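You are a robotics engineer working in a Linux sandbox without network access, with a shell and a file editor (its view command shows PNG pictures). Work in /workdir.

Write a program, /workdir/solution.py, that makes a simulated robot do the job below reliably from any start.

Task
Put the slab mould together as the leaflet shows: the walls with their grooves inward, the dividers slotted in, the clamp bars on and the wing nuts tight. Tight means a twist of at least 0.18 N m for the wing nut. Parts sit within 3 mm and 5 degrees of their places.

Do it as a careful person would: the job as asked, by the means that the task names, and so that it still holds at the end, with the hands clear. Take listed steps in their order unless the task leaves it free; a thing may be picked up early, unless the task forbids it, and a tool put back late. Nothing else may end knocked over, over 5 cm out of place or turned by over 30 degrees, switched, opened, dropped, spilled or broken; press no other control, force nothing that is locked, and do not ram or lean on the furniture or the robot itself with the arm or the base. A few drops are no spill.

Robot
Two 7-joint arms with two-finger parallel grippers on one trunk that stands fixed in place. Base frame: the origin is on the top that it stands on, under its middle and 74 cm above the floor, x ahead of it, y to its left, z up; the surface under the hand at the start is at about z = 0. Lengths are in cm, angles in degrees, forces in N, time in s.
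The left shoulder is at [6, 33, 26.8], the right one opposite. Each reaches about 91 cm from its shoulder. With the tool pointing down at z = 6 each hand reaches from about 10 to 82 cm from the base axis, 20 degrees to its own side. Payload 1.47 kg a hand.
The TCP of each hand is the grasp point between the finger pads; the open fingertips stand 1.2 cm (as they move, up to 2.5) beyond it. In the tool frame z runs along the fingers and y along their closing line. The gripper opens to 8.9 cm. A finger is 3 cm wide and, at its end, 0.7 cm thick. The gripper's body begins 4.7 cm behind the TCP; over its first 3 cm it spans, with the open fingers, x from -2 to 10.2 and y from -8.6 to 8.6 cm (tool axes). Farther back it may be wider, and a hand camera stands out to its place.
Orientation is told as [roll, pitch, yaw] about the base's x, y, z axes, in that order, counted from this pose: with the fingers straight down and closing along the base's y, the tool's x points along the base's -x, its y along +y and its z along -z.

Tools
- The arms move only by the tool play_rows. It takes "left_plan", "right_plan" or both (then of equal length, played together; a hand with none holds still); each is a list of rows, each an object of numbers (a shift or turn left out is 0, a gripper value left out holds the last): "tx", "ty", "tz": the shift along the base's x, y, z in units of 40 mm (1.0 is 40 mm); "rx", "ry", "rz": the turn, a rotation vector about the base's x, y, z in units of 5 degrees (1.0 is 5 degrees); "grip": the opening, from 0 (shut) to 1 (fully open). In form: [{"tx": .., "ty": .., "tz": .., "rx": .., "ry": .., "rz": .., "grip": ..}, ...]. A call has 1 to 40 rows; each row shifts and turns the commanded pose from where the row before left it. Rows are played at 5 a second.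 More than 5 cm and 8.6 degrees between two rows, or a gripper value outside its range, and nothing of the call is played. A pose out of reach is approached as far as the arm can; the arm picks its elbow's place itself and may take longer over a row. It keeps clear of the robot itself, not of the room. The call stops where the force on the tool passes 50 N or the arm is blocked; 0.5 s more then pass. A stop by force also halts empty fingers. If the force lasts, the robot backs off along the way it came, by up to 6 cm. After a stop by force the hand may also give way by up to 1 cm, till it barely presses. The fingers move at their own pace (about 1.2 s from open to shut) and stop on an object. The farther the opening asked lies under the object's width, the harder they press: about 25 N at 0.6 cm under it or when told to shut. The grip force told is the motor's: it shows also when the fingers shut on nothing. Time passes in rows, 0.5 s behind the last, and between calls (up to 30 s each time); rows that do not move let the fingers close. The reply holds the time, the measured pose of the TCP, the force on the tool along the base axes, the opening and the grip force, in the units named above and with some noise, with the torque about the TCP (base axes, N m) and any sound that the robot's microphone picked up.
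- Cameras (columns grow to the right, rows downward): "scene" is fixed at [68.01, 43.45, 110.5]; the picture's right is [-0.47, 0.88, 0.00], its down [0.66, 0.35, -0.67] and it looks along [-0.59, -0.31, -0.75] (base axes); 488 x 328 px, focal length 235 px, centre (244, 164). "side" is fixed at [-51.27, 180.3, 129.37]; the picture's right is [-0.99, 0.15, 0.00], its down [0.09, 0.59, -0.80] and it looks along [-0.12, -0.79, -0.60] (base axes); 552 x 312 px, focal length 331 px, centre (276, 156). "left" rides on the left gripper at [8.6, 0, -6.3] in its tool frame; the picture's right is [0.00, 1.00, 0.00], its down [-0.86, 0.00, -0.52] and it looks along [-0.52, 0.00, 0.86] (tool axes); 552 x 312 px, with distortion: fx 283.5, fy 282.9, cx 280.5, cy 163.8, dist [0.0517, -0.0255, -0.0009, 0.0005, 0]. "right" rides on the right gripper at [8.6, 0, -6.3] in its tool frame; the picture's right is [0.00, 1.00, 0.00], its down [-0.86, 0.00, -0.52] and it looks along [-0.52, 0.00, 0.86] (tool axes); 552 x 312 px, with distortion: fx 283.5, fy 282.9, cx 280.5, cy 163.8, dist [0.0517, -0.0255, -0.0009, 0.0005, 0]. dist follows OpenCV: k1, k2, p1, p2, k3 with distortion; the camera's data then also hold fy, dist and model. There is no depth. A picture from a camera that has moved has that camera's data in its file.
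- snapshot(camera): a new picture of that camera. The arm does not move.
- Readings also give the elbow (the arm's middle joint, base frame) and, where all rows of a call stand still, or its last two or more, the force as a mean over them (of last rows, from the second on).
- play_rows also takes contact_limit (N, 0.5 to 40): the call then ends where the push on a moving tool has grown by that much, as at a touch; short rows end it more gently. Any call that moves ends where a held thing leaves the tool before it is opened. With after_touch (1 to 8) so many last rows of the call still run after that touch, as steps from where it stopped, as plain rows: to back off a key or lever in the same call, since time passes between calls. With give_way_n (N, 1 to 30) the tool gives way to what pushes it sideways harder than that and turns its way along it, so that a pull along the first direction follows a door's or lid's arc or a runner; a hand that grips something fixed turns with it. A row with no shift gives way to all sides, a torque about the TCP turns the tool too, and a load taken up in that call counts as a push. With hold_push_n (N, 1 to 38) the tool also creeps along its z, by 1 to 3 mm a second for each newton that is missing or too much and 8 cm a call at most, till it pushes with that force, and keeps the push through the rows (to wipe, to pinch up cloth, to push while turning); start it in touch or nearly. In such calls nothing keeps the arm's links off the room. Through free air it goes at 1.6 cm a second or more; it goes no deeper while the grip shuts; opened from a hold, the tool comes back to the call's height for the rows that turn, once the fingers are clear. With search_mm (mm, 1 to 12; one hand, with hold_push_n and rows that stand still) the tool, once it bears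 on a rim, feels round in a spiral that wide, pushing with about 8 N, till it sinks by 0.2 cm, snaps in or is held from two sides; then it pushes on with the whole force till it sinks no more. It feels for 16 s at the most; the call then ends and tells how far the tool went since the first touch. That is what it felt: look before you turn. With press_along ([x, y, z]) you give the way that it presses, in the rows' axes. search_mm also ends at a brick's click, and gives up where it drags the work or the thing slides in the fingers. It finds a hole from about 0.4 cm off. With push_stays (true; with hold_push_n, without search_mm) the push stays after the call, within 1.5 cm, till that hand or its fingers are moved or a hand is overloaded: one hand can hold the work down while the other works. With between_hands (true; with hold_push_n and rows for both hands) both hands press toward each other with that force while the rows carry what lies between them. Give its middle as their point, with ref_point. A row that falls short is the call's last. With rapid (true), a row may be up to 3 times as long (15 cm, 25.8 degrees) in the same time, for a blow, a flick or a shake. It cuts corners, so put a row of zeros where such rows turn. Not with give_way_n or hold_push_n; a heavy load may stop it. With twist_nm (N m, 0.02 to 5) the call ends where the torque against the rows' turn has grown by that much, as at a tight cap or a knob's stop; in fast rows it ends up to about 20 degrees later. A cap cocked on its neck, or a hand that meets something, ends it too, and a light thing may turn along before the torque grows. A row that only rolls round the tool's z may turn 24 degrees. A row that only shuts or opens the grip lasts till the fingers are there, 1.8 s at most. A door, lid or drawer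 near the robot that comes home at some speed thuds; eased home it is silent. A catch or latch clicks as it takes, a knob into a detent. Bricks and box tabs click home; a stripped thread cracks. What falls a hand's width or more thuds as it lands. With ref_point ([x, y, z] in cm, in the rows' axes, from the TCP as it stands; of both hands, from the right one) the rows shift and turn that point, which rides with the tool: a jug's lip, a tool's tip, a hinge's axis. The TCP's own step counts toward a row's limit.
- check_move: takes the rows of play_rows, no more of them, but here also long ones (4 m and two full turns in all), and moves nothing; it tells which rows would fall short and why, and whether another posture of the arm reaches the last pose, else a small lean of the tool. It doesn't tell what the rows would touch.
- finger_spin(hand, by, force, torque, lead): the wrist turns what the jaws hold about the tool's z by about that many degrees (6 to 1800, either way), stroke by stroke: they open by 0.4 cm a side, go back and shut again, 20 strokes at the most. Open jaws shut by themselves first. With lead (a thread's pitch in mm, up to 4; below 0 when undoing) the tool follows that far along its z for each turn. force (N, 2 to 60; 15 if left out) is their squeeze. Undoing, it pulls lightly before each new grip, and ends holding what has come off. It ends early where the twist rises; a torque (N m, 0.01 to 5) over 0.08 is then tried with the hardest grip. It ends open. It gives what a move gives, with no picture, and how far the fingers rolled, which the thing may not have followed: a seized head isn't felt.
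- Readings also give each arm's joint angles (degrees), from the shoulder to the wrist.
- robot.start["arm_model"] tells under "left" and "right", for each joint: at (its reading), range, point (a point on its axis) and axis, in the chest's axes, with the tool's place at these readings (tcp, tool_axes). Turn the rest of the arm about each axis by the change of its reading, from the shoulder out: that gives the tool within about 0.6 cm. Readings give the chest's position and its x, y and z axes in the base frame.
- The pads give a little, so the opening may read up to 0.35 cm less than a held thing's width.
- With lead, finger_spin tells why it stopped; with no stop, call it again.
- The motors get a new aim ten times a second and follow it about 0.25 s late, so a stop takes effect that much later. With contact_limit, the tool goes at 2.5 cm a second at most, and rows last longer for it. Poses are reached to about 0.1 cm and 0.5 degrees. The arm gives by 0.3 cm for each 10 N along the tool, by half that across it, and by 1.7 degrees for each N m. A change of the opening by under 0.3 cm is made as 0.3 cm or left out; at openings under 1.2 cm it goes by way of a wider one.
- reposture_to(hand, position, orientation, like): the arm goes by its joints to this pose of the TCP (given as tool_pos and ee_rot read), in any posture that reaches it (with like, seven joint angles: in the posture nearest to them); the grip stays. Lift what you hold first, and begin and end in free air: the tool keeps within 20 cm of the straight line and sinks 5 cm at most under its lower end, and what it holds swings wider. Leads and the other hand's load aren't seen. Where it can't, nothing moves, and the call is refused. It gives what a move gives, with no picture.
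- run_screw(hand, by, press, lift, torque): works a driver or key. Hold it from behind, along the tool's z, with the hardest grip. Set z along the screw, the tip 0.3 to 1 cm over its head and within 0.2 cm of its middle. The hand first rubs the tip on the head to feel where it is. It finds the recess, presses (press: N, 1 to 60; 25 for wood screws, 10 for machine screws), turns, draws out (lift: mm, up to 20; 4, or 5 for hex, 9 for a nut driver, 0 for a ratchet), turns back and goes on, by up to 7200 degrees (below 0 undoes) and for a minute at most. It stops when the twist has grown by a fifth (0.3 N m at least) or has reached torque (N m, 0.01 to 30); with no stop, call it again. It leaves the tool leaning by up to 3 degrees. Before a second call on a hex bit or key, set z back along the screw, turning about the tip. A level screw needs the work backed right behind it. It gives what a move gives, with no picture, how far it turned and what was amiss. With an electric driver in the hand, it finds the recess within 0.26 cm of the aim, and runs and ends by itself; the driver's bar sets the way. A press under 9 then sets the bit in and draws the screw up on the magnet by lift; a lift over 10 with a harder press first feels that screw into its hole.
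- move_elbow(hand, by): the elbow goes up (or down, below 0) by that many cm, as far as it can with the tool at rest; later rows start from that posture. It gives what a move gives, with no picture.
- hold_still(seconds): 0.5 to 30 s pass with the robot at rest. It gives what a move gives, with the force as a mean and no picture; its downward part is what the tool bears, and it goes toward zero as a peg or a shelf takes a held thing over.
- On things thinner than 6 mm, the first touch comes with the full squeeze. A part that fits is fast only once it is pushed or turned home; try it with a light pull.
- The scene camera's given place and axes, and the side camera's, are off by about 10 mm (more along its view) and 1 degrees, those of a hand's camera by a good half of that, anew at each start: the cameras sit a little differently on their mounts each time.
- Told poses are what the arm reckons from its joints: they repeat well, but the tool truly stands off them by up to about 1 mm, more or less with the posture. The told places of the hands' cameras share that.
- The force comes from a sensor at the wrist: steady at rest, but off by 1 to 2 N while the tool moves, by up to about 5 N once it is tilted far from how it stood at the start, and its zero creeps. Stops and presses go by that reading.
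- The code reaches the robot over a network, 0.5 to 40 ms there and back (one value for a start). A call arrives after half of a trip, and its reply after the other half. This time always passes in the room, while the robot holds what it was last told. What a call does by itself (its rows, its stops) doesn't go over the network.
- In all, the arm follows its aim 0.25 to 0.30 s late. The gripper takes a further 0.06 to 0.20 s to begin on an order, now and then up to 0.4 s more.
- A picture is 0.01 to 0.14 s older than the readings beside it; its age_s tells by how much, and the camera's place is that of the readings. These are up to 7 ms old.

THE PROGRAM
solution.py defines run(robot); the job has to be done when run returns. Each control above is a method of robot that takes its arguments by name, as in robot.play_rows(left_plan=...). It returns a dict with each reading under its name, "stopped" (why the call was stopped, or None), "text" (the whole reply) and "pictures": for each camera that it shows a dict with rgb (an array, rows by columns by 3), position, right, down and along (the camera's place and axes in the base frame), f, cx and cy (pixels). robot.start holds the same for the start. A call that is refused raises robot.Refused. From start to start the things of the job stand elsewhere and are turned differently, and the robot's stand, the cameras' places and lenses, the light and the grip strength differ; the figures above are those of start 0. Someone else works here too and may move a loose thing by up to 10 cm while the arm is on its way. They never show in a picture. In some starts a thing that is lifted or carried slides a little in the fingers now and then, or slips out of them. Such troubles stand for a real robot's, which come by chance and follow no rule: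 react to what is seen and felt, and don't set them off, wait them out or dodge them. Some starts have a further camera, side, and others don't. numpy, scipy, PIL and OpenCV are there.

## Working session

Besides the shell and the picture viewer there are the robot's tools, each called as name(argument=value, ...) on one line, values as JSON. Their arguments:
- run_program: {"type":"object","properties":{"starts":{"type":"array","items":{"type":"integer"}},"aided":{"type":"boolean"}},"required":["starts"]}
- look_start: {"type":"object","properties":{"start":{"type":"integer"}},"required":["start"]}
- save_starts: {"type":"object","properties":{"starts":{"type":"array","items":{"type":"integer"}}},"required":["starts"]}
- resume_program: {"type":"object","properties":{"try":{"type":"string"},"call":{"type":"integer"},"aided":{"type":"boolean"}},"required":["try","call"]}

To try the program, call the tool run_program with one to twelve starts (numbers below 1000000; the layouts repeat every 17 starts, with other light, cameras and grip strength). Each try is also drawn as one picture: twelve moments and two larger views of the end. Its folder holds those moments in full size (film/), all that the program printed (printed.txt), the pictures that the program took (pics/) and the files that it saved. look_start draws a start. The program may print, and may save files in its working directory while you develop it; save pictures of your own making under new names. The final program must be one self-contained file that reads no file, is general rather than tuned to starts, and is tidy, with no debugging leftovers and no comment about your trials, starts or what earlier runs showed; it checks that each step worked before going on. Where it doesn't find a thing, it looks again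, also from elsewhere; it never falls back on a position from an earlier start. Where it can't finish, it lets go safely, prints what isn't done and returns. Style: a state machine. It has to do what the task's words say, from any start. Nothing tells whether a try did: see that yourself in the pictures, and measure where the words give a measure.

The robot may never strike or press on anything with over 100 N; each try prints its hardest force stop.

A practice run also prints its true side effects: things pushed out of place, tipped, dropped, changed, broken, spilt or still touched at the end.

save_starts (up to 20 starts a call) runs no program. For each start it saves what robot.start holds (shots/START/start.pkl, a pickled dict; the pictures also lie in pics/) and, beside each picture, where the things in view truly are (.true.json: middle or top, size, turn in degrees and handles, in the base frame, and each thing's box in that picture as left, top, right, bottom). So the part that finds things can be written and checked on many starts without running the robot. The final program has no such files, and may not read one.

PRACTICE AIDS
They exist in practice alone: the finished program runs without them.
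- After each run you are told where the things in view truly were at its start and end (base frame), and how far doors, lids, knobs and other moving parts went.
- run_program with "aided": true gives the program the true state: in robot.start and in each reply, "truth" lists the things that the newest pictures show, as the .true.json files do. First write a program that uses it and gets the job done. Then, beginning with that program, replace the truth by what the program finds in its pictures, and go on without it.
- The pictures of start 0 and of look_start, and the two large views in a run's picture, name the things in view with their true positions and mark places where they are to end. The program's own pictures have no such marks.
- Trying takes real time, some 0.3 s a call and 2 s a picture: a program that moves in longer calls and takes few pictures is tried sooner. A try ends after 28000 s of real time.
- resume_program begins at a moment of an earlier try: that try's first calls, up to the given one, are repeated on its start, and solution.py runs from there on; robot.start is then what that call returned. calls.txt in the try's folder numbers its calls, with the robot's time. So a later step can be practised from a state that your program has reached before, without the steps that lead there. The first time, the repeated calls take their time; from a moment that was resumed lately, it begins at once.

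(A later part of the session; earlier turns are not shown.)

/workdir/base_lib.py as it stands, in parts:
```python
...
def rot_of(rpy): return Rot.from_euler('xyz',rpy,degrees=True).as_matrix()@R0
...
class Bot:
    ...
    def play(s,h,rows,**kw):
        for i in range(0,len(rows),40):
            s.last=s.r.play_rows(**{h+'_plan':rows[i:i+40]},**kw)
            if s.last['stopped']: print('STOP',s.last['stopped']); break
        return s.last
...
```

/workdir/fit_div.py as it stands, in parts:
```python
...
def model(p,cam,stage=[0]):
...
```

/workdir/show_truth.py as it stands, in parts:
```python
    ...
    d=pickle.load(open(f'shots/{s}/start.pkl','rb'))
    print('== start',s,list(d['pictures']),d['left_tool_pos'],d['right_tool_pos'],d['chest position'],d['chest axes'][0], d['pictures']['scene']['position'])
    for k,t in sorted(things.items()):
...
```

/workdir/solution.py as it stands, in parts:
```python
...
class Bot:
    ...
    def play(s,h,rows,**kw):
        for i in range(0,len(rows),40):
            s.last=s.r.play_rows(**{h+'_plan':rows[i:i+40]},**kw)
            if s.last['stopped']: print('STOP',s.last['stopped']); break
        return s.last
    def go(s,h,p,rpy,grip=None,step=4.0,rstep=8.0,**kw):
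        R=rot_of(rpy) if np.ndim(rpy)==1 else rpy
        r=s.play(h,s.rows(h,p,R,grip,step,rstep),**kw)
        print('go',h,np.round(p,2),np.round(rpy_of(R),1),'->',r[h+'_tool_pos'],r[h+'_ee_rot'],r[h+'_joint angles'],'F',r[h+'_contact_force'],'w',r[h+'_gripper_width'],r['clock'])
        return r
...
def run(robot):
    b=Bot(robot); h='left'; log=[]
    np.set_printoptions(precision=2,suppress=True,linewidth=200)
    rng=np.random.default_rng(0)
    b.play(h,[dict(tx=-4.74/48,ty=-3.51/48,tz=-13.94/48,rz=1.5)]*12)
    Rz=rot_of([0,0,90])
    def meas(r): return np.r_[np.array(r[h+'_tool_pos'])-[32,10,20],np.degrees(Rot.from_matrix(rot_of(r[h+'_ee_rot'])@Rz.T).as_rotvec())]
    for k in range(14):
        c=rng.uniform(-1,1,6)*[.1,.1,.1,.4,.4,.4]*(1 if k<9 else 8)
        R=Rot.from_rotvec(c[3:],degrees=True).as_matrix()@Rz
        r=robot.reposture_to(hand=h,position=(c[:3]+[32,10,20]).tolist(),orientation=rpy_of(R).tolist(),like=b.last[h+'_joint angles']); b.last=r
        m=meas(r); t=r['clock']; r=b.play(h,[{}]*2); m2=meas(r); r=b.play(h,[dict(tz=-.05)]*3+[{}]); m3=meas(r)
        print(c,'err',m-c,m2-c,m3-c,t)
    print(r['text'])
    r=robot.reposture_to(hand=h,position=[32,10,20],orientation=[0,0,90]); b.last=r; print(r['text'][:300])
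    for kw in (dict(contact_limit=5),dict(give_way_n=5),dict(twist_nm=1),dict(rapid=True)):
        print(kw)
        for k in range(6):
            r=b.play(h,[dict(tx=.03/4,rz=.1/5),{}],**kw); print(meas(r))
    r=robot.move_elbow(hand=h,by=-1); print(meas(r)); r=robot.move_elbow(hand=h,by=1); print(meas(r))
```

```bash
cd /workdir; grep -v "^left_\|^right\|^chest" runs/006_start0/printed.txt
```

```text
[ 0.03 -0.05 -0.09 -0.39  0.25  0.33] err [ 0.01  0.04 -0.01 -0.01  0.05  0.07] [ 0.01  0.03  0.01 -0.01 -0.05  0.07] [ 0.    0.02 -0.64 -0.01  0.05  0.07] 3.8
[ 0.02  0.05  0.01  0.35  0.25 -0.4 ] err [-0.04  0.01  0.04  0.05 -0.15  0.1 ] [-0.04  0.03  0.    0.05 -0.15  0.2 ] [-0.01  0.02 -0.6   0.05 -0.15  0.2 ] 7.0
[ 0.07 -0.09  0.05 -0.26  0.29  0.03] err [ 0.06 -0.04  0.05 -0.04  0.01 -0.23] [ 0.05 -0.03  0.01  0.06  0.01 -0.23] [ 0.03  0.   -0.59  0.06  0.01 -0.23] 10.1
[-0.04 -0.02 -0.09 -0.3   0.14  0.12] err [ 0.   -0.03 -0.04  0.1   0.16  0.08] [ 0.01 -0.03 -0.06  0.1   0.16  0.18] [-0.02 -0.01 -0.59  0.1   0.16  0.18] 13.2
[ 0.02 -0.02  0.1   0.38  0.15  0.12] err [ 0.01  0.    0.02  0.12 -0.05  0.18] [-0.    0.02  0.    0.11  0.05  0.18] [-0.01  0.01 -0.58  0.11  0.05  0.18] 16.4
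[ 0.04 -0.02 -0.07  0.18  0.02 -0.15] err [-0.01 -0.06  0.03 -0.18 -0.12 -0.15] [ 0.01  0.   -0.05 -0.08 -0.02 -0.05] [ 0.02  0.01 -0.59 -0.08 -0.02 -0.05] 19.5
[-0.    0.08  0.09 -0.11  0.06 -0.14] err [-0.02  0.    0.    0.11 -0.16 -0.06] [-0.01 -0.01 -0.02  0.21 -0.06 -0.06] [-0.01  0.   -0.61  0.21 -0.06 -0.06] 22.7
[ 0.02 -0.03 -0.02  0.31 -0.22  0.1 ] err [-0.03  0.01 -0.03 -0.01 -0.18  0.2 ] [-0.02  0.01 -0.05 -0.01 -0.18  0.2 ] [ 0.05 -0.02 -0.59 -0.01 -0.18  0.2 ] 25.8
[-0.08  0.07  0.06 -0.21  0.3  -0.35] err [-0.02 -0.01  0.03  0.01  0.1   0.15] [-0.01 -0.01  0.01  0.11  0.1   0.15] [ 0.01 -0.02 -0.59  0.11  0.1   0.15] 29.0
[-0.26 -0.56 -0.08  1.9  -1.72 -2.87] err [ 0.03  0.01 -0.02 -0.13  0.18 -0.06] [ 0.04  0.02 -0.03 -0.13  0.18  0.04] [ 0.04 -0.   -0.57 -0.13  0.18  0.04] 32.2
[-0.15 -0.48 -0.65  0.51 -1.29  1.1 ] err [-0.03 -0.05  0.01 -0.2   0.09  0.2 ] [-0.04 -0.05  0.01 -0.2   0.09  0.2 ] [ 0.02  0.02 -0.59 -0.2   0.09  0.2 ] 35.3
[-0.48  0.71 -0.22 -2.52  0.83  2.73] err [-0.03  0.    0.03 -0.09 -0.19  0.15] [-0.03 -0.03  0.03  0.01 -0.19  0.15] [-0.02 -0.03 -0.6   0.01 -0.19  0.15] 38.5
[-0.1   0.73 -0.   -0.48  0.77  3.17] err [ 0.01 -0.01  0.03 -0.24  0.01 -0.17] [-0.    0.    0.01 -0.14  0.01 -0.17] [-0.01  0.   -0.66 -0.14  0.01 -0.17] 41.7
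[ 0.72 -0.06  0.41 -0.02  0.19  1.83] err [-0.03  0.05  0.01  0.11  0.21 -0.03] [-0.03  0.06  0.01  0.11  0.21 -0.03] [-0.02  0.03 -0.63  0.11  0.21 -0.03] 44.9
clock: 47.2
left joints allow a turn about the tool's z of: [180.0, -270.0]
clock: 48.0
r
{'contact_limit': 5}
[-0.01  0.   -0.01 -0.1  -0.2   0.  ]
[-0.01  0.   -0.01 -0.1  -0.2   0.  ]
[ 0.09  0.05 -0.01 -0.1  -0.2   0.  ]
[ 0.15 -0.04 -0.02 -0.1  -0.2   0.5 ]
[ 0.14 -0.04 -0.02 -0.1  -0.2   0.5 ]
[ 0.14 -0.04 -0.02 -0.1  -0.2   0.5 ]
{'give_way_n': 5}
[ 0.22  0.   -0.02 -0.1  -0.2   0.5 ]
[ 0.21  0.   -0.02 -0.1  -0.2   0.5 ]
[ 0.21  0.   -0.03 -0.1  -0.2   1.  ]
[ 0.21  0.   -0.03 -0.1  -0.2   1.  ]
[ 0.32  0.07 -0.03 -0.1  -0.2   1.  ]
[ 0.37 -0.04 -0.02 -0.1  -0.2   1.  ]
{'twist_nm': 1}
[ 0.37 -0.04 -0.03 -0.1  -0.2   1.  ]
[ 0.45  0.02 -0.05 -0.1  -0.2   1.5 ]
[ 0.45  0.02 -0.05 -0.1  -0.2   1.5 ]
[ 0.45  0.02 -0.05 -0.1  -0.2   1.5 ]
[ 0.45  0.02 -0.05 -0.1  -0.2   1.5 ]
[ 0.58 -0.01 -0.03 -0.1  -0.2   1.5 ]
{'rapid': True}
[ 0.58 -0.01 -0.04 -0.1  -0.2   2.  ]
[ 0.58 -0.01 -0.04 -0.1  -0.2   2.  ]
[ 0.58 -0.01 -0.04 -0.1  -0.2   2.  ]
[ 0.69  0.05 -0.05 -0.1  -0.2   2.  ]
[ 0.68  0.05 -0.05 -0.1  -0.2   2.  ]
[ 0.68  0.05 -0.06 -0.1  -0.2   2.5 ]
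[ 0.69  0.03 -0.04 -0.1  -0.2   2.5 ]
[ 0.71  0.04 -0.05 -0.1  -0.2   2.5 ]
```

```bash
cd /workdir; cat base_lib.py > solution.py; cat >> solution.py <<'E'
def run(robot):
    b=Bot(robot); h='left'; out=open('out.txt','w')
    np.set_printoptions(precision=2,suppress=True,linewidth=200)
    b.play(h,[dict(tx=-4.74/48,ty=-3.51/48,tz=-13.94/48,rz=1.5)]*12)
    Rz=rot_of([0,0,90])
    def meas(r): return np.r_[np.array(r[h+'_tool_pos'])-[32,10,20],np.degrees(Rot.from_matrix(rot_of(r[h+'_ee_rot'])@Rz.T).as_rotvec())]
    def row(d): return dict(tx=d[0]/4,ty=d[1]/4,tz=d[2]/4,rx=d[3]/5,ry=d[4]/5,rz=d[5]/5)
    def e(k,a): v=np.zeros(6); v[k]=a; return v
    pats={'z1':[e(2,1),e(2,-1)],'z3fast_slow':[e(2,3)]+[e(2,-.5)]*6,'x1':[e(0,1),e(0,-1)],'x1slow':[e(0,1)]+[e(0,-.2)]*5,'x1pause':[e(0,1),e(0,0),e(0,0),e(0,-1)],
      'rz2':[e(5,2),e(5,-2)],'rz6slow':[e(5,6)]+[e(5,-1)]*6,'rx2':[e(3,2),e(3,-2)],'holo2':[e(3,2),e(4,2),e(3,-2),e(4,-2)],'holo-2':[e(4,2),e(3,2),e(4,-2),e(3,-2)],
      'xyloop':[e(0,1),e(1,1),e(0,-1),e(1,-1)],'xzloop':[e(0,1),e(2,1),e(0,-1),e(2,-1)],'zrz':[e(2,1),e(5,2),e(2,-1),e(5,-2)],'xrz':[e(0,1),e(5,2),e(0,-1),e(5,-2)]}
    for k,p in pats.items():
        M=[meas(b.last)]
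        for i in range(8): M.append(meas(b.play(h,[row(d) for d in p]+[{}])))
        M=np.array(M); print(k,file=out)
        for j in range(6): print('   ',' '.join(f'{v*(100 if j<3 else 10):4.0f}' for v in M[:,j]),end=' |' if j%3<2 else '\n',file=out)
    out.close()
E
```

```text
(no output)
```

run_program(starts=[0])

```text
start 0: the program ran to its end; ended at 179 s after 113 calls; force stops 0; side effects: none; picture: runs/007_start0/film.png
truly, at the start (base frame, cm): slab mould base middle [28.8, -4.2, 4.7], turned 179.0 degrees; long wall middle [35.9, 20.0, 3.3], turned -180.0 degrees; short wall middle [35.9, 30.0, 3.3], turned -180.0 degrees; one-slot divider middle [35.9, -23.9, 3.0], turned -180.0 degrees; clamp bar middle [32.9, -32.4, 1.4], turned -180.0 degrees; long wall middle [35.9, 15.0, 3.3], turned -180.0 degrees; short wall middle [35.9, 25.0, 3.3], turned -180.0 degrees; one-slot divider middle [35.9, -27.6, 3.0], turned -180.0 degrees; clamp bar middle [32.9, -37.6, 1.4], turned -180.0 degrees; two-slot divider middle [35.9, -20.2, 3.0], turned -180.0 degrees; wing nut middle [45.4, 34.6, 0.6], turned 52.0 degrees; wing nut middle [44.7, 7.8, 0.6], turned -144.0 degrees; wing nut middle [36.7, 36.7, 0.6], turned 69.0 degrees; parts holder middle [32.9, -29.2, 1.0], turned -90.0 degrees; leaflet middle [58.6, -2.1, 13.3], turned -90.0 degrees; parts holder middle [32.9, 22.5, 1.0], turned -90.0 degrees
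truly, at the end (base frame, cm): slab mould base middle [28.8, -4.2, 4.7], turned 179.0 degrees; long wall middle [35.9, 20.0, 3.3], turned -180.0 degrees; short wall middle [35.9, 30.0, 3.3], turned -180.0 degrees; one-slot divider middle [35.9, -23.9, 3.0], turned -180.0 degrees; clamp bar middle [32.9, -32.4, 1.4], turned -180.0 degrees; long wall middle [35.9, 15.0, 3.3], turned -180.0 degrees; short wall middle [35.9, 25.0, 3.3], turned -180.0 degrees; one-slot divider middle [35.9, -27.6, 3.0], turned -180.0 degrees; clamp bar middle [32.9, -37.6, 1.4], turned -180.0 degrees; two-slot divider middle [35.9, -20.2, 3.0], turned -180.0 degrees; wing nut middle [45.4, 34.6, 0.6], turned 52.0 degrees; wing nut middle [44.7, 7.8, 0.6], turned -144.0 degrees; wing nut middle [36.7, 36.7, 0.6], turned 69.0 degrees; parts holder middle [32.9, 22.5, 1.0], turned -90.0 degrees; leaflet middle [58.6, -2.1, 13.3], turned -90.0 degrees; parts holder middle [32.9, -29.2, 1.0], turned -90.0 degrees
```

```bash
cd /workdir; cat runs/007_start0/out.txt | sed 's/   */ /g'
```

```text
z1
 -11 -4 -6 -8 -8 -8 -4 -6 -9 | -1 -2 3 1 0 0 -4 -3 -1 | -2 2 6 -1 5 1 6 0 5
 2 2 1 2 2 2 2 2 2 | 2 2 2 2 2 2 2 2 2 | 3 2 2 2 2 2 2 2 2
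z3fast_slow
 -9 -5 -4 -4 -3 -3 -5 -7 -6 | -1 -5 -3 3 1 -1 0 4 1 | 5 3 0 -3 3 2 3 4 0
 2 2 2 2 2 2 2 2 2 | 2 2 2 2 2 2 2 2 2 | 2 2 2 2 2 2 2 2 2
x1
 -6 -11 -1 -2 -5 -1 -1 -9 -10 | 1 1 -2 0 -5 6 7 5 5 | 0 0 -1 -2 -2 0 0 -1 -2
 2 1 2 2 2 2 2 2 2 | 2 2 2 2 2 2 2 2 2 | 2 2 2 2 2 2 2 2 2
x1slow
 -10 -9 -7 -7 -6 -8 -3 -4 -5 | 5 2 -3 -4 -4 -3 0 1 -2 | -2 7 1 0 -1 -3 -5 3 2
 2 1 2 2 2 2 2 1 2 | 2 1 2 2 2 2 2 2 2 | 2 2 2 2 2 2 2 2 2
x1pause
 -5 -5 -9 -6 -6 -6 -9 -5 -4 | -2 -2 -1 0 -3 1 2 1 1 | 2 0 0 -2 -1 -2 -2 -2 -3
 2 2 2 2 1 2 2 1 2 | 2 2 2 2 1 2 2 1 2 | 2 2 1 2 1 1 1 2 2
rz2
 -4 -2 -3 -4 -3 -3 -2 -4 -2 | 1 1 1 2 2 3 1 0 1 | -3 9 7 4 4 4 4 3 3
 2 1 1 2 1 1 1 1 1 | 2 2 2 2 2 2 2 2 2 | 2 -1 -1 0 1 3 2 1 3
rz6slow
 -2 -6 -5 -5 -6 -7 -9 -9 -9 | 1 -2 1 2 1 0 2 0 1 | 3 1 -1 7 4 2 -1 -1 -3
 1 1 1 1 2 2 2 1 1 | 2 2 2 1 1 1 1 0 -0 | 3 3 1 0 1 -1 1 1 0
rx2
 -9 1 -1 -6 -5 -7 2 -1 -2 | 1 -1 3 0 -2 -4 -1 2 0 | -3 4 4 4 3 1 3 3 2
 1 -2 2 -0 3 0 -1 1 -1 | -0 0 2 -1 1 0 -0 1 1 | 0 -1 0 0 0 0 1 1 1
holo2
 -2 -11 -9 -9 -3 -5 -6 -5 -5 | 0 2 -3 1 2 2 5 -1 2 | 2 2 -2 1 2 2 2 3 5
 -1 0 -1 2 1 0 1 1 -2 | 1 0 -1 -1 -0 2 3 -1 0 | 1 -1 -1 -1 -1 -5 -4 -5 -6
holo-2
 -5 -9 -7 -6 -8 -3 -7 -9 -8 | 2 1 0 8 -4 -1 0 -2 2 | 5 3 5 3 2 1 -1 2 1
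 -2 1 2 -0 1 3 -1 1 1 | 0 -1 1 -2 -0 -2 1 -2 1 | -6 -5 -5 -5 -5 -4 -4 -1 0
xyloop
 -8 -5 -10 -7 -9 -8 -9 -14 -13 | 2 -3 -1 -1 -1 -5 -1 1 -2 | 1 0 -2 6 5 3 1 1 -1
 1 1 1 1 1 1 1 1 1 | 1 1 1 1 1 1 1 1 1 | 0 0 0 0 0 0 0 0 0
xzloop
 -13 -6 -9 -5 -9 -10 -4 -6 -9 | -2 -2 6 4 8 3 3 1 7 | -1 -2 -3 5 6 -3 2 -4 -1
 1 1 1 1 1 1 1 1 1 | 1 1 1 1 1 1 1 1 1 | 0 0 0 0 0 0 0 0 0
zrz
 -9 -7 -6 -6 -6 -6 -5 -7 -9 | 7 2 -1 -4 4 2 1 -4 4 | -1 0 1 4 1 0 3 2 -3
 1 0 -1 1 1 0 0 -0 1 | 1 0 0 1 1 0 0 -1 1 | 0 0 -2 -1 0 0 2 0 2
xrz
 -9 -6 -5 -3 -2 -9 -8 -7 -10 | 4 -2 -3 -4 -3 2 0 -1 0 | -3 2 -1 -2 10 1 1 -2 0
 1 1 1 1 1 1 1 2 1 | 1 0 1 1 1 1 2 2 1 | 2 1 -1 0 1 1 0 1 -1
```

```bash
cd /workdir
mkdir -p src; cat > src/a_head.py <<'E'
"""Assembles the slab mould: long walls, short walls, dividers, clamp bars and wing nuts.

Lengths are in cm and angles in degrees. The job runs as a state machine (class Job).
"""
import math

import cv2
import numpy as np
from scipy.spatial.transform import Rotation

HANDS = ("left", "right")
X, Y, Z = np.eye(3)
TOOL_DOWN = np.diag([-1.0, 1.0, -1.0])


class Trouble(Exception):
    """A step did not work; the state machine decides how to go on."""


# ---------------------------------------------------------------- poses

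def spin(vector):
    """Rotation matrix of a rotation vector in degrees."""
    return cv2.Rodrigues(np.radians(np.asarray(vector, float)))[0]


def spin_of(matrix):
    """Rotation vector in degrees of a rotation matrix."""
    return Rotation.from_matrix(matrix).as_rotvec(degrees=True)


def wrap(angle, period=360.0):
    return (angle + period / 2) % period - period / 2


def heading(vector):
    return math.degrees(math.atan2(vector[1], vector[0]))


def direction(angle):
    return np.array([math.cos(math.radians(angle)), math.sin(math.radians(angle)), 0.0])


def unit(vector):
    return vector / np.linalg.norm(vector)


class Pose:
    """A rigid placement: position p and axes R (as columns)."""

    def __init__(self, p=(0, 0, 0), R=None):
        self.p = np.array(p, float)
        self.R = np.eye(3) if R is None else np.array(R, float)

    def __matmul__(self, other):
        return Pose(self.p + self.R @ other.p, self.R @ other.R)

    def __call__(self, points):
        return np.asarray(points, float) @ self.R.T + self.p

    def local(self, points):
        return (np.asarray(points, float) - self.p) @ self.R

    def inv(self):
        return Pose(-self.p @ self.R, self.R.T)

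    def moved(self, shift):
        return Pose(self.p + shift, self.R)

    def raised(self, height):
        return self.moved(height * Z)

    def at_height(self, height):
        return self.raised(height - self.p[2])

    def turned(self, vector, about=None):
        """This pose turned by a rotation vector (outer axes) about a point."""
        about = self.p if about is None else np.asarray(about, float)
        turn = spin(vector)
        return Pose(about + turn @ (self.p - about), turn @ self.R)

    def gap(self, other):
        """Shift and turn (outer axes) that lead from this pose to the other."""
        return other.p - self.p, spin_of(other.R @ self.R.T)

    @property
    def yaw(self):
        return heading(self.R[:, 0])


def flat(x, y, z=0.0, yaw=0.0):
    return Pose((x, y, z), spin(yaw * Z))


def tool_axes(yaw, pitch=0.0, roll=0.0):
    return spin(yaw * Z) @ spin(pitch * Y) @ spin(roll * X) @ TOOL_DOWN

E
cat > src/b_arm.py <<'E'

# ---------------------------------------------------------------- arms

FULL_OPEN = 8.87
CAMERA_AT = np.array([8.6, 0.0, -6.3])
CAMERA_ALONG = unit(np.array([-0.518, 0.0, 0.855]))


def finger_reach(opening):
    """How far the fingertips stand beyond the TCP at this opening."""
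    return float(np.interp(opening, [0, 1.3, 2.7, 4.0, 5.0, 6.2, 7.5, 8.87],
                           [2.47, 2.53, 2.52, 2.44, 2.32, 2.09, 1.73, 1.24]))


class Chain:
    """Kinematics of one arm."""

    def __init__(self, model, chest):
        self.zero = np.array(model["at"], float)
        self.limits = np.array(model["range"], float)
        self.points = chest(model["point"])
        self.axes = np.array(model["axis"], float) @ chest.R.T
        self.axes /= np.linalg.norm(self.axes, axis=1)[:, None]
        axes = Rotation.from_matrix(np.array(model["tool_axes"], float).T).as_matrix()
        self.tool = chest @ Pose(model["tcp"], axes)
        self.shoulder = self.points[0]
        self.sense = np.sign(self.axes[0, 2])

    def frames(self, joints):
        """The tool's pose, and a point and the axis of every joint."""
        R, p = np.eye(3), np.zeros(3)
        points, axes = [], []
        for point, axis, angle in zip(self.points, self.axes, joints - self.zero):
            points.append(R @ point + p)
            axes.append(R @ axis)
            R = R @ spin(axis * angle)
            p = points[-1] - R @ point
        return Pose(p, R) @ self.tool, np.array(points), np.array(axes)

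    def solve(self, pose, swing=0.0):
        """Elbow-up joint angles for a tool pose, or None where it is out of reach."""
        azimuth = heading(pose.p - 25 * pose.R[:, 2] - self.shoulder)
        side = pose.R[:, 1]
        roll = (heading(side) - 90 - azimuth) % 360 if abs(side[2]) < 0.7 else \
            (heading(-pose.R[:, 0]) - azimuth) % 360
        joints = np.array([self.sense * azimuth - swing, 0, swing, 115, 0, 65, self.sense * (180 - roll)])
        free = [0, 1, 3, 4, 5, 6]
        for _ in range(40):
            tool, points, axes = self.frames(joints)
            shift, turn = tool.gap(pose)
            error = np.r_[shift, 20 * np.radians(turn)]
            if np.linalg.norm(error) < 0.02:
                joints[6] = wrap(joints[6])
                return joints if self.margin(joints) > 0 else None
            jacobian = np.c_[np.cross(axes, tool.p - points), 20 * axes].T[:, free]
            step = np.degrees(jacobian.T @ np.linalg.solve(jacobian @ jacobian.T + 0.3 * np.eye(6), error))
            joints[free] += step * min(1.0, 20 / np.abs(step).max())
        return None

    def margin(self, joints):
        """Degrees left to the nearest joint limit or to the stretched elbow."""
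        return min((joints - self.limits[:, 0]).min(), (self.limits[:, 1] - joints).min(), joints[3] - 27)


def row(shift=(0, 0, 0), turn=(0, 0, 0), opening=None):
    values = dict(zip(("tx", "ty", "tz", "rx", "ry", "rz"),
                      [float(v) / 4 for v in shift] + [float(v) / 5 for v in turn]))
    if opening is not None:
        values["grip"] = float(np.clip(opening / FULL_OPEN, 0, 1))
    return values


def rows_between(start, end, step=3.0, turn_step=7.5):
    shift, turn = start.gap(end)
    count = max(1, math.ceil(max(np.linalg.norm(shift) / step, np.linalg.norm(turn) / turn_step)))
    return [row(shift / count, turn / count)] * count


class Link:
    """The robot and its newest readings."""

    def __init__(self, robot):
        self.robot = robot
        self.reading = dict(robot.start)

    def call(self, name, **arguments):
        try:
            reply = getattr(self.robot, name)(**arguments)
        except self.robot.Refused as refusal:
            raise Trouble(f"{name} was refused: {refusal}") from None
        self.reading.update(reply)
        return reply


class Arm:
    """Moves of one hand."""

    def __init__(self, link, hand):
        self.link, self.hand = link, hand
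        start = link.robot.start
        chest = Pose(start["chest position"], Rotation.from_matrix(np.array(start["chest axes"]).T).as_matrix())
        self.chain = Chain(start["arm_model"][hand], chest)

    def read(self, name):
        return np.array(self.link.reading[f"{self.hand}_{name}"], float)

    @property
    def pose(self):
        turn = Rotation.from_euler("xyz", self.read("ee_rot"), degrees=True).as_matrix()
        return Pose(self.read("tool_pos"), turn @ TOOL_DOWN)

    @property
    def opening(self):
        return float(self.read("gripper_width"))

    def play(self, rows, **options):
        """Plays rows; returns why they were stopped, or None."""
        for first in range(0, len(rows), 40):
            reply = self.link.call("play_rows", **{f"{self.hand}_plan": rows[first:first + 40]}, **options)
            if reply["stopped"]:
                return reply["stopped"]
        return None

    def arrive(self, rows, goal):
        stopped = self.play(rows + [row()])
        shift, turn = self.pose.gap(goal)
        if stopped or np.linalg.norm(shift) > 0.6 or np.linalg.norm(turn) > 2:
            raise Trouble(f"the {self.hand} hand did not arrive: {stopped or 'it fell short'}")

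    def line(self, goal, step=3.0):
        """A straight move through free air."""
        self.arrive(rows_between(self.pose, goal, step), goal)

    def swing(self, goal, step=3.5):
        """A move along the arm's natural arc, which keeps the wrist off its end stop."""
        target = self.chain.solve(goal)
        if target is None:
            raise Trouble(f"a pose is out of the {self.hand} hand's reach")
        here = self.pose
        joints = self.read("joint angles")
        count = max(1, math.ceil(np.abs(target - joints).max() / 12))
        rows, last = [], here
        for share in np.arange(1, count + 1) / count:
            via = self.chain.frames(joints + share * (target - joints))[0]
            via = via.at_height(here.p[2] + share * (goal.p[2] - here.p[2])) if share < 1 else goal
            rows += rows_between(last, via, step)
            last = via
        self.arrive(rows, goal)

    def reposture(self, goal):
        """Goes to a pose by the joints, into the elbow-up posture."""
        joints = self.chain.solve(goal)
        if joints is None:
            raise Trouble(f"a pose is out of the {self.hand} hand's reach")
        angles = Rotation.from_matrix(goal.R @ TOOL_DOWN).as_euler("xyz", degrees=True)
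        self.link.call("reposture_to", hand=self.hand, position=goal.p.tolist(),
                       orientation=angles.tolist(), like=joints.tolist())

    def set_opening(self, opening):
        self.play([row(opening=opening), row(), row()])
        return self.opening

    def load(self):
        """Force and torque on the tool at rest."""
        self.play([row()] * 3)
        return self.read("contact_force"), self.read("wrist_torque")

    def feel(self, shift, limit=3.0, step=0.15):
        """Moves until the tool touches something; tells whether it did."""
        shift = np.asarray(shift, float)
        count = max(1, math.ceil(np.linalg.norm(shift) / step))
        return self.play([row(shift / count)] * count, contact_limit=limit) is not None

    def settle(self, goal, reach=0.03, turn=0.09, tilt=0.13):
        """Brings the tool very near a pose.

        The arm comes to rest up to half a control step from its aim, and differently after each
        little excursion; so it makes excursions until the reading is good.
        """
        stages = ((lambda s, t: np.linalg.norm(t[:2]) < tilt, np.zeros(3), goal.R @ [0.9, 0.9, 0]),
                  (lambda s, t: abs(t[2]) < turn, np.zeros(3), 1.3 * Z),
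                  (lambda s, t: np.linalg.norm(s[:2]) < reach and abs(s[2]) < 0.08, 0.5 * Z, np.zeros(3)))
        for stage, (good, away, twist) in enumerate(stages):
            for attempt in range(14):
                shift, angles = self.pose.gap(goal)
                if good(shift, angles):
                    break
                gain = 1.0 if attempt == 0 else 0.45
                angles = angles * ([1, 1, 1], [0, 0, 1], [0, 0, 0])[stage]
                lift = away if stage else 0.3 * Z
                self.play([row(lift + gain * shift, twist + gain * angles), row(-lift, -twist), row()])


def looking_at(point, distance, yaw, pitch, roll=0.0):
    """The tool pose from which the hand camera looks at a point."""
    R = tool_axes(yaw, pitch, roll)
    return Pose(np.asarray(point, float) - R @ (CAMERA_AT + distance * CAMERA_ALONG), R)

E
cat > exp1.py <<'E'
def run(robot):
    np.set_printoptions(precision=2,suppress=True,linewidth=200)
    link=Link(robot); L,R=Arm(link,'left'),Arm(link,'right')
    out=open('out.txt','w')
    def st(tag,a):
        print(tag,a.hand,a.pose.p,a.read('ee_rot'),a.read('joint angles'),'F',a.read('contact_force'),'T',a.read('wrist_torque'),'w',a.opening,a.read('grasp_force'),file=out,flush=True)
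    def snap(c):
        r=link.call('snapshot',camera=c); print('  snap',c,[(t['centre'],t['yaw'],t['tilt']) for t in r['truth'] if t['name']=='wing nut'],file=out,flush=True)
    R.reposture(Pose([35,-40,35],tool_axes(-120))); st('rep',R)
    g=Pose([36.7,36.7,2.44+.15],tool_axes(69-90+180))
    print(L.chain.solve(g),file=out)
    L.reposture(g.at_height(25)); st('rep',L)
    L.set_opening(4.6); L.line(g.at_height(6)); snap('left'); L.line(g.at_height(3.2)); L.feel([0,0,-1.2],2); st('touch',L)
    L.line(Pose(g.p*[1,1,0]+[0,0,L.pose.p[2]+.22],g.R)); st('pre',L); L.set_opening(2.5); st('grip',L); snap('left')
    L.line(L.pose.at_height(25)); st('up',L); snap('left')
    # nut frame in the tool
    nut=Pose([36.7,36.7,.6],spin(69*Z)@spin(115*X)); held=g.inv()@nut
    print('held',held.p,held.R,file=out)
    # nut axis toward the right hand, 35 deg above level
    a=np.array([0,-math.cos(math.radians(35)),math.sin(math.radians(35))])
    for sx in (1,-1):
        N=Pose([38,0,27],np.c_[sx*X,np.cross(a,sx*X),a]); A=N@held.inv()
        print(sx,A.R[:,2],A.R[:,0],L.chain.solve(A),file=out)
        if A.R[2,2]<0: break
    Bs=[Pose(N([0,0,.3+2.5]),np.c_[s*X,np.cross(-a,s*X),-a]) for s in(1,-1)]
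    for B in Bs: print('B',R.chain.solve(B),R.chain.solve(B.moved(a*8)),file=out)
    B=max(Bs,key=lambda B: R.chain.margin(R.chain.solve(B)) if R.chain.solve(B) is not None else -1)
    L.swing(A); st('A',L); snap('left')
    R.swing(B.moved(a*16)); st('B',R); R.set_opening(1.5); snap('right'); snap('scene')
    R.line(B.moved(a*4)); st('B',R); snap('right'); snap('left')
    R.line(B.moved(a*1.5)); st('B',R); snap('right'); snap('left')
    print(R.feel(-a*1.5,3),file=out); st('B',R); snap('right'); snap('left')
    R.set_opening(0); st('Bgrip',R); st('',L); snap('left')
    L.set_opening(5); st('Aopen',L); snap('left'); snap('right')
    L.line(L.pose.moved(-6*L.pose.R[:,2])); snap('left'); snap('right')
    L.line(L.pose.moved(-8*L.pose.R[:,2])); snap('left')
    L.swing(Pose([35,40,30],tool_axes(120)))
    P=Pose([25,-2,20],tool_axes(-150)); R.swing(P); st('over',R)
    R.line(P.at_height(2.5+2.5+1.35+1.)); R.feel([0,0,-2],3); st('down',R); R.set_opening(2); snap('right'); R.line(P.at_height(12)); snap('right')
E
cat src/a_head.py src/b_arm.py exp1.py > solution.py
```

```text
(no output)
```

run_program(starts=[0], aided=true)

```text
start 0: the program ran to its end; ended at 52 s after 45 calls; force stops 0; side effects: none; picture: runs/008_start0/film.png
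truly, at the start (base frame, cm): slab mould base middle [28.8, -4.2, 4.7], turned 179.0 degrees; long wall middle [35.9, 20.0, 3.3], turned -180.0 degrees; short wall middle [35.9, 30.0, 3.3], turned -180.0 degrees; one-slot divider middle [35.9, -23.9, 3.0], turned -180.0 degrees; clamp bar middle [32.9, -32.4, 1.4], turned -180.0 degrees; long wall middle [35.9, 15.0, 3.3], turned -180.0 degrees; short wall middle [35.9, 25.0, 3.3], turned -180.0 degrees; one-slot divider middle [35.9, -27.6, 3.0], turned -180.0 degrees; clamp bar middle [32.9, -37.6, 1.4], turned -180.0 degrees; two-slot divider middle [35.9, -20.2, 3.0], turned -180.0 degrees; wing nut middle [45.4, 34.6, 0.6], turned 52.0 degrees; wing nut middle [44.7, 7.8, 0.6], turned -144.0 degrees; wing nut middle [36.7, 36.7, 0.6], turned 69.0 degrees; parts holder middle [32.9, -29.2, 1.0], turned -90.0 degrees; leaflet middle [58.6, -2.1, 13.3], turned -90.0 degrees; parts holder middle [32.9, 22.5, 1.0], turned -90.0 degrees
truly, at the end (base frame, cm): slab mould base middle [28.8, -4.2, 4.7], turned 179.0 degrees; long wall middle [35.9, 20.0, 3.3], turned -180.0 degrees; short wall middle [35.9, 30.0, 3.3], turned -180.0 degrees; one-slot divider middle [35.9, -23.9, 3.0], turned -180.0 degrees; clamp bar middle [32.9, -32.4, 1.4], turned -180.0 degrees; long wall middle [35.9, 15.0, 3.3], turned -180.0 degrees; short wall middle [35.9, 25.0, 3.3], turned -180.0 degrees; one-slot divider middle [35.9, -27.6, 3.0], turned -180.0 degrees; clamp bar middle [32.9, -37.6, 1.4], turned -180.0 degrees; two-slot divider middle [35.9, -20.2, 3.0], turned -180.0 degrees; wing nut middle [8.0, 6.3, 0.6], turned 53.0 degrees; wing nut middle [45.4, 34.6, 0.6], turned 52.0 degrees; wing nut middle [44.7,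 7.8, 0.6], turned -144.0 degrees; wing nut middle [25.0, -2.0, 3.7], turned 30.0 degrees; parts holder middle [32.9, 22.5, 1.0], turned -90.0 degrees; parts holder middle [32.9, -29.2, 1.0], turned -90.0 degrees
```

```bash
cd /workdir; cat runs/008_start0/out.txt | sed 's/   */ /g'; ls runs/008_start0/pics/*.png | xargs -n1 basename | tr '\n' ' '
```

```text
rep right [ 34.95 -40.03 34.96] [ 0.1 0.1 -120.1] [-12.1 -34.9 -1.1 128.2 -0.5 86.6 -72.9] F [0.1 0. 0.2] T [-0.01 0.03 0. ] w 8.87 0.0
[ -6.84 -3.12 0. 161.78 0. 21.33 -27.87]
rep left [36.71 36.7 24.93] [ 0.1 0. 159.2] [ -6.2 -32.8 -0.6 143.2 -0.2 69.7 -27.4] F [ 0. -0.1 -0.2] T [ 0.03 -0.01 -0.01] w 8.87 0.0
 snap left [([45.4, 34.6, 0.6], 52.0, 115), ([44.7, 7.8, 0.6], -144.0, 115), ([36.7, 36.7, 0.6], 69.0, 115)]
touch left [36.73 36.69 2.35] [ -0.1 0. 159.2] [ -5.6 -2.6 -1.3 161.8 -0.3 20.7 -27.4] F [ 0. -0.2 0.4] T [ 0.03 -0.02 0. ] w 4.56 0.0
pre left [36.69 36.7 2.54] [ 0. 0. 158.7] [ -5.5 -3.1 -1.4 161.8 -0.3 21.3 -27.8] F [ 0.1 -0.3 0. ] T [0.05 0.01 0. ] w 4.56 0.0
grip left [36.69 36.7 2.55] [ 0. 0. 158.7] [ -5.5 -3.1 -1.4 161.8 -0.3 21.3 -27.8] F [ 0.1 -0.2 0.4] T [ 0.05 -0.02 0.01] w 3.54 23.7
 snap left [([45.4, 34.6, 0.6], 52.0, 115), ([44.7, 7.8, 0.6], -144.0, 115), ([36.7, 36.7, 0.6], 69.0, 115)]
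up left [36.7 36.71 25.1 ] [ -0.1 0. 158.8] [ -5.3 -32.9 -1.3 143. -0.8 69.9 -27.4] F [-0.1 -0.3 -0.2] T [ 0.05 -0.01 0. ] w 3.54 23.9
 snap left [([8.0, 6.3, 0.6], 53.0, 102), ([45.4, 34.6, 0.6], 52.0, 115), ([44.7, 7.8, 0.6], -144.0, 115), ([36.7, 36.7, 23.2], 69.0, 115)]
held [0. 0. 1.99] [[ 0. 0.42 0.91]
 [-1. 0. 0. ]
 [ 0. -0.91 0.42]]
1 [ 0. -0.87 -0.5 ] [ 0. -0.5 0.87] [ 24.54 -19.89 0. 144.72 75.41 54.51 -113.48]
B [ 25.33 -21.54 0. 143.39 67.82 53.07 -16.26] [ 11.32 -28.78 0. 141.74 59.92 68.14 -13.43]
B [ 25.34 -21.55 0. 143.4 67.81 53.07 163.75] [ 11.33 -28.79 0. 141.75 59.91 68.14 166.58]
A left [37.95 1.78 27.9 ] [ 0.3 60.1 90.3] [ 38.7 -20.6 -12.7 145.2 72.6 50.3 -112.3] F [ 1.2 -1.1 0.4] T [ 0.18 0.09 -0.15] w 3.54 23.8
 snap left [([45.4, 34.6, 0.6], 52.0, 115), ([44.7, 7.8, 0.6], -144.0, 115), ([38.0, 0.1, 27.0], 0.0, 54)]
B right [ 38.03 -15.39 37.84] [ -55. -0.3 -179.7] [-10.1 -30.3 4.8 134.7 57. 87.4 -15.5] F [0.6 1.8 0.3] T [-0.18 0.03 0.07] w 8.87 0.1
 snap right [([8.0, 6.3, 0.6], 53.0, 102), ([45.4, 34.6, 0.6], 52.0, 115), ([44.7, 7.8, 0.6], -144.0, 115), ([38.0, 0.1, 27.0], 0.0, 54)]
 snap scene [([8.0, 6.3, 0.6], 53.0, 102), ([45.4, 34.6, 0.6], 52.0, 115), ([44.7, 7.8, 0.6], -144.0, 115), ([38.0, 0.1, 27.0], 0.0, 54)]
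B right [38.06 -5.58 30.83] [ -55.2 0.1 -179.8] [ -3.3 -26.8 17.8 142.3 69.5 68.7 -18.1] F [0.5 1.7 0. ] T [-0.13 0.03 0.05] w 1.5 0.1
 snap right [([8.0, 6.3, 0.6], 53.0, 102), ([45.4, 34.6, 0.6], 52.0, 115), ([44.7, 7.8, 0.6], -144.0, 115), ([38.0, 0.1, 27.0], 0.0, 54)]
 snap left [([8.0, 6.3, 0.6], 53.0, 102), ([45.4, 34.6, 0.6], 52.0, 115), ([44.7, 7.8, 0.6], -144.0, 115), ([38.0, 0.1, 27.0], 0.0, 54)]
B right [37.91 -3.58 29.45] [-54.7 0.1 179.9] [ -1.7 -25.3 20.9 142.8 72.1 64.3 -18.3] F [0.4 1.3 0.1] T [-0.12 0.01 0.03] w 1.5 0.2
 snap right [([8.0, 6.3, 0.6], 53.0, 102), ([45.4, 34.6, 0.6], 52.0, 115), ([44.7, 7.8, 0.6], -144.0, 115), ([38.0, 0.1, 27.0], 0.0, 54)]
 snap left [([8.0, 6.3, 0.6], 53.0, 102), ([45.4, 34.6, 0.6], 52.0, 115), ([44.7, 7.8, 0.6], -144.0, 115), ([38.0, 0.1, 27.0], 0.0, 54)]
False
B right [37.93 -2.4 28.59] [-54.7 0.1 179.9] [ -0.9 -23.6 22.5 142.8 73.8 61.8 -19. ] F [0.4 1.5 0.4] T [-0.17 0.01 0.04] w 1.5 0.1
 snap right [([8.0, 6.3, 0.6], 53.0, 102), ([45.4, 34.6, 0.6], 52.0, 115), ([44.7, 7.8, 0.6], -144.0, 115), ([38.0, 0.1, 27.0], 0.0, 54)]
 snap left [([8.0, 6.3, 0.6], 53.0, 102), ([45.4, 34.6, 0.6], 52.0, 115), ([44.7, 7.8, 0.6], -144.0, 115), ([38.0, 0.1, 27.0], 0.0, 54)]
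Bgrip right [37.98 -2.31 28.65] [-54.7 0.1 179.8] [ -0.9 -23.6 22.6 142.7 73.9 61.7 -18.8] F [2.1 3.1 0.5] T [-0.11 0.04 -0.02] w 0.37 23.2
 left [37.92 1.73 27.88] [ 0.2 60.1 90.1] [ 38.7 -20.5 -12.6 145.2 72.6 50.2 -112.3] F [-0.3 -2.4 0. ] T [ 0.2 0.08 -0.18] w 3.54 23.9
 snap left [([8.0, 6.3, 0.6], 53.0, 102), ([45.4, 34.6, 0.6], 52.0, 115), ([44.7, 7.8, 0.6], -144.0, 115), ([37.9, 0.1, 27.0], 0.0, 54)]
Aopen left [37.99 1.77 27.92] [ 0.2 60.1 90.1] [ 38.7 -20.5 -12.7 145.1 72.5 50.3 -112.3] F [ 1.1 -0.9 0.6] T [ 0.16 0.08 -0.13] w 5.03 0.0
 snap left [([8.0, 6.3, 0.6], 53.0, 102), ([45.4, 34.6, 0.6], 52.0, 115), ([44.7, 7.8, 0.6], -144.0, 115), ([37.9, 0.0, 26.9], 0.0, 54)]
 snap right [([8.0, 6.3, 0.6], 53.0, 102), ([45.4, 34.6, 0.6], 52.0, 115), ([44.7, 7.8, 0.6], -144.0, 115), ([37.9, 0.0, 26.9], 0.0, 54)]
 snap left [([8.0, 6.3, 0.6], 53.0, 102), ([45.4, 34.6, 0.6], 52.0, 115), ([44.7, 7.8, 0.6], -144.0, 115), ([37.9, 0.0, 26.9], 0.0, 54)]
 snap right [([8.0, 6.3, 0.6], 53.0, 102), ([45.4, 34.6, 0.6], 52.0, 115), ([44.7, 7.8, 0.6], -144.0, 115), ([37.9, 0.0, 26.9], 0.0, 54)]
 snap left [([8.0, 6.3, 0.6], 53.0, 102), ([45.4, 34.6, 0.6], 52.0, 115), ([44.7, 7.8, 0.6], -144.0, 115), ([37.9, 0.0, 26.9], 0.0, 54)]
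over right [25.01 -1.99 19.92] [ 0. 0.1 -150.2] [ 0.9 -31.4 52. 139.5 27.3 63.7 5.9] F [ 0.2 -0.2 -0.2] T [0.05 0.02 0. ] w 0.37 22.8
down right [25.06 -1.98 6.57] [ -0.1 -0.3 -149.8] [-20.2 -10.2 80.7 149.6 18.7 33.7 14.3] F [-0.4 0.1 0.3] T [ 0.02 -0.04 -0.01] w 0.37 22.5
 snap right [([8.0, 6.3, 0.6], 53.0, 102), ([45.4, 34.6, 0.6], 52.0, 115), ([44.7, 7.8, 0.6], -144.0, 115), ([25.0, -2.0, 3.7], 30.0, 0)]
 snap right [([8.0, 6.3, 0.6], 53.0, 102), ([45.4, 34.6, 0.6], 52.0, 115), ([44.7, 7.8, 0.6], -144.0, 115), ([25.0, -2.0, 3.7], 30.0, 0)]
000_left.png 000_right.png 000_scene.png 000_side.png 006_left.png 012_left.png 014_left.png 017_left.png 021_right.png 022_scene.png 024_right.png 025_left.png 027_right.png 028_left.png 031_right.png 032_left.png 034_left.png 036_left.png 037_right.png 039_left.png 040_right.png 043_left.png 051_right.png 053_right.png 
```

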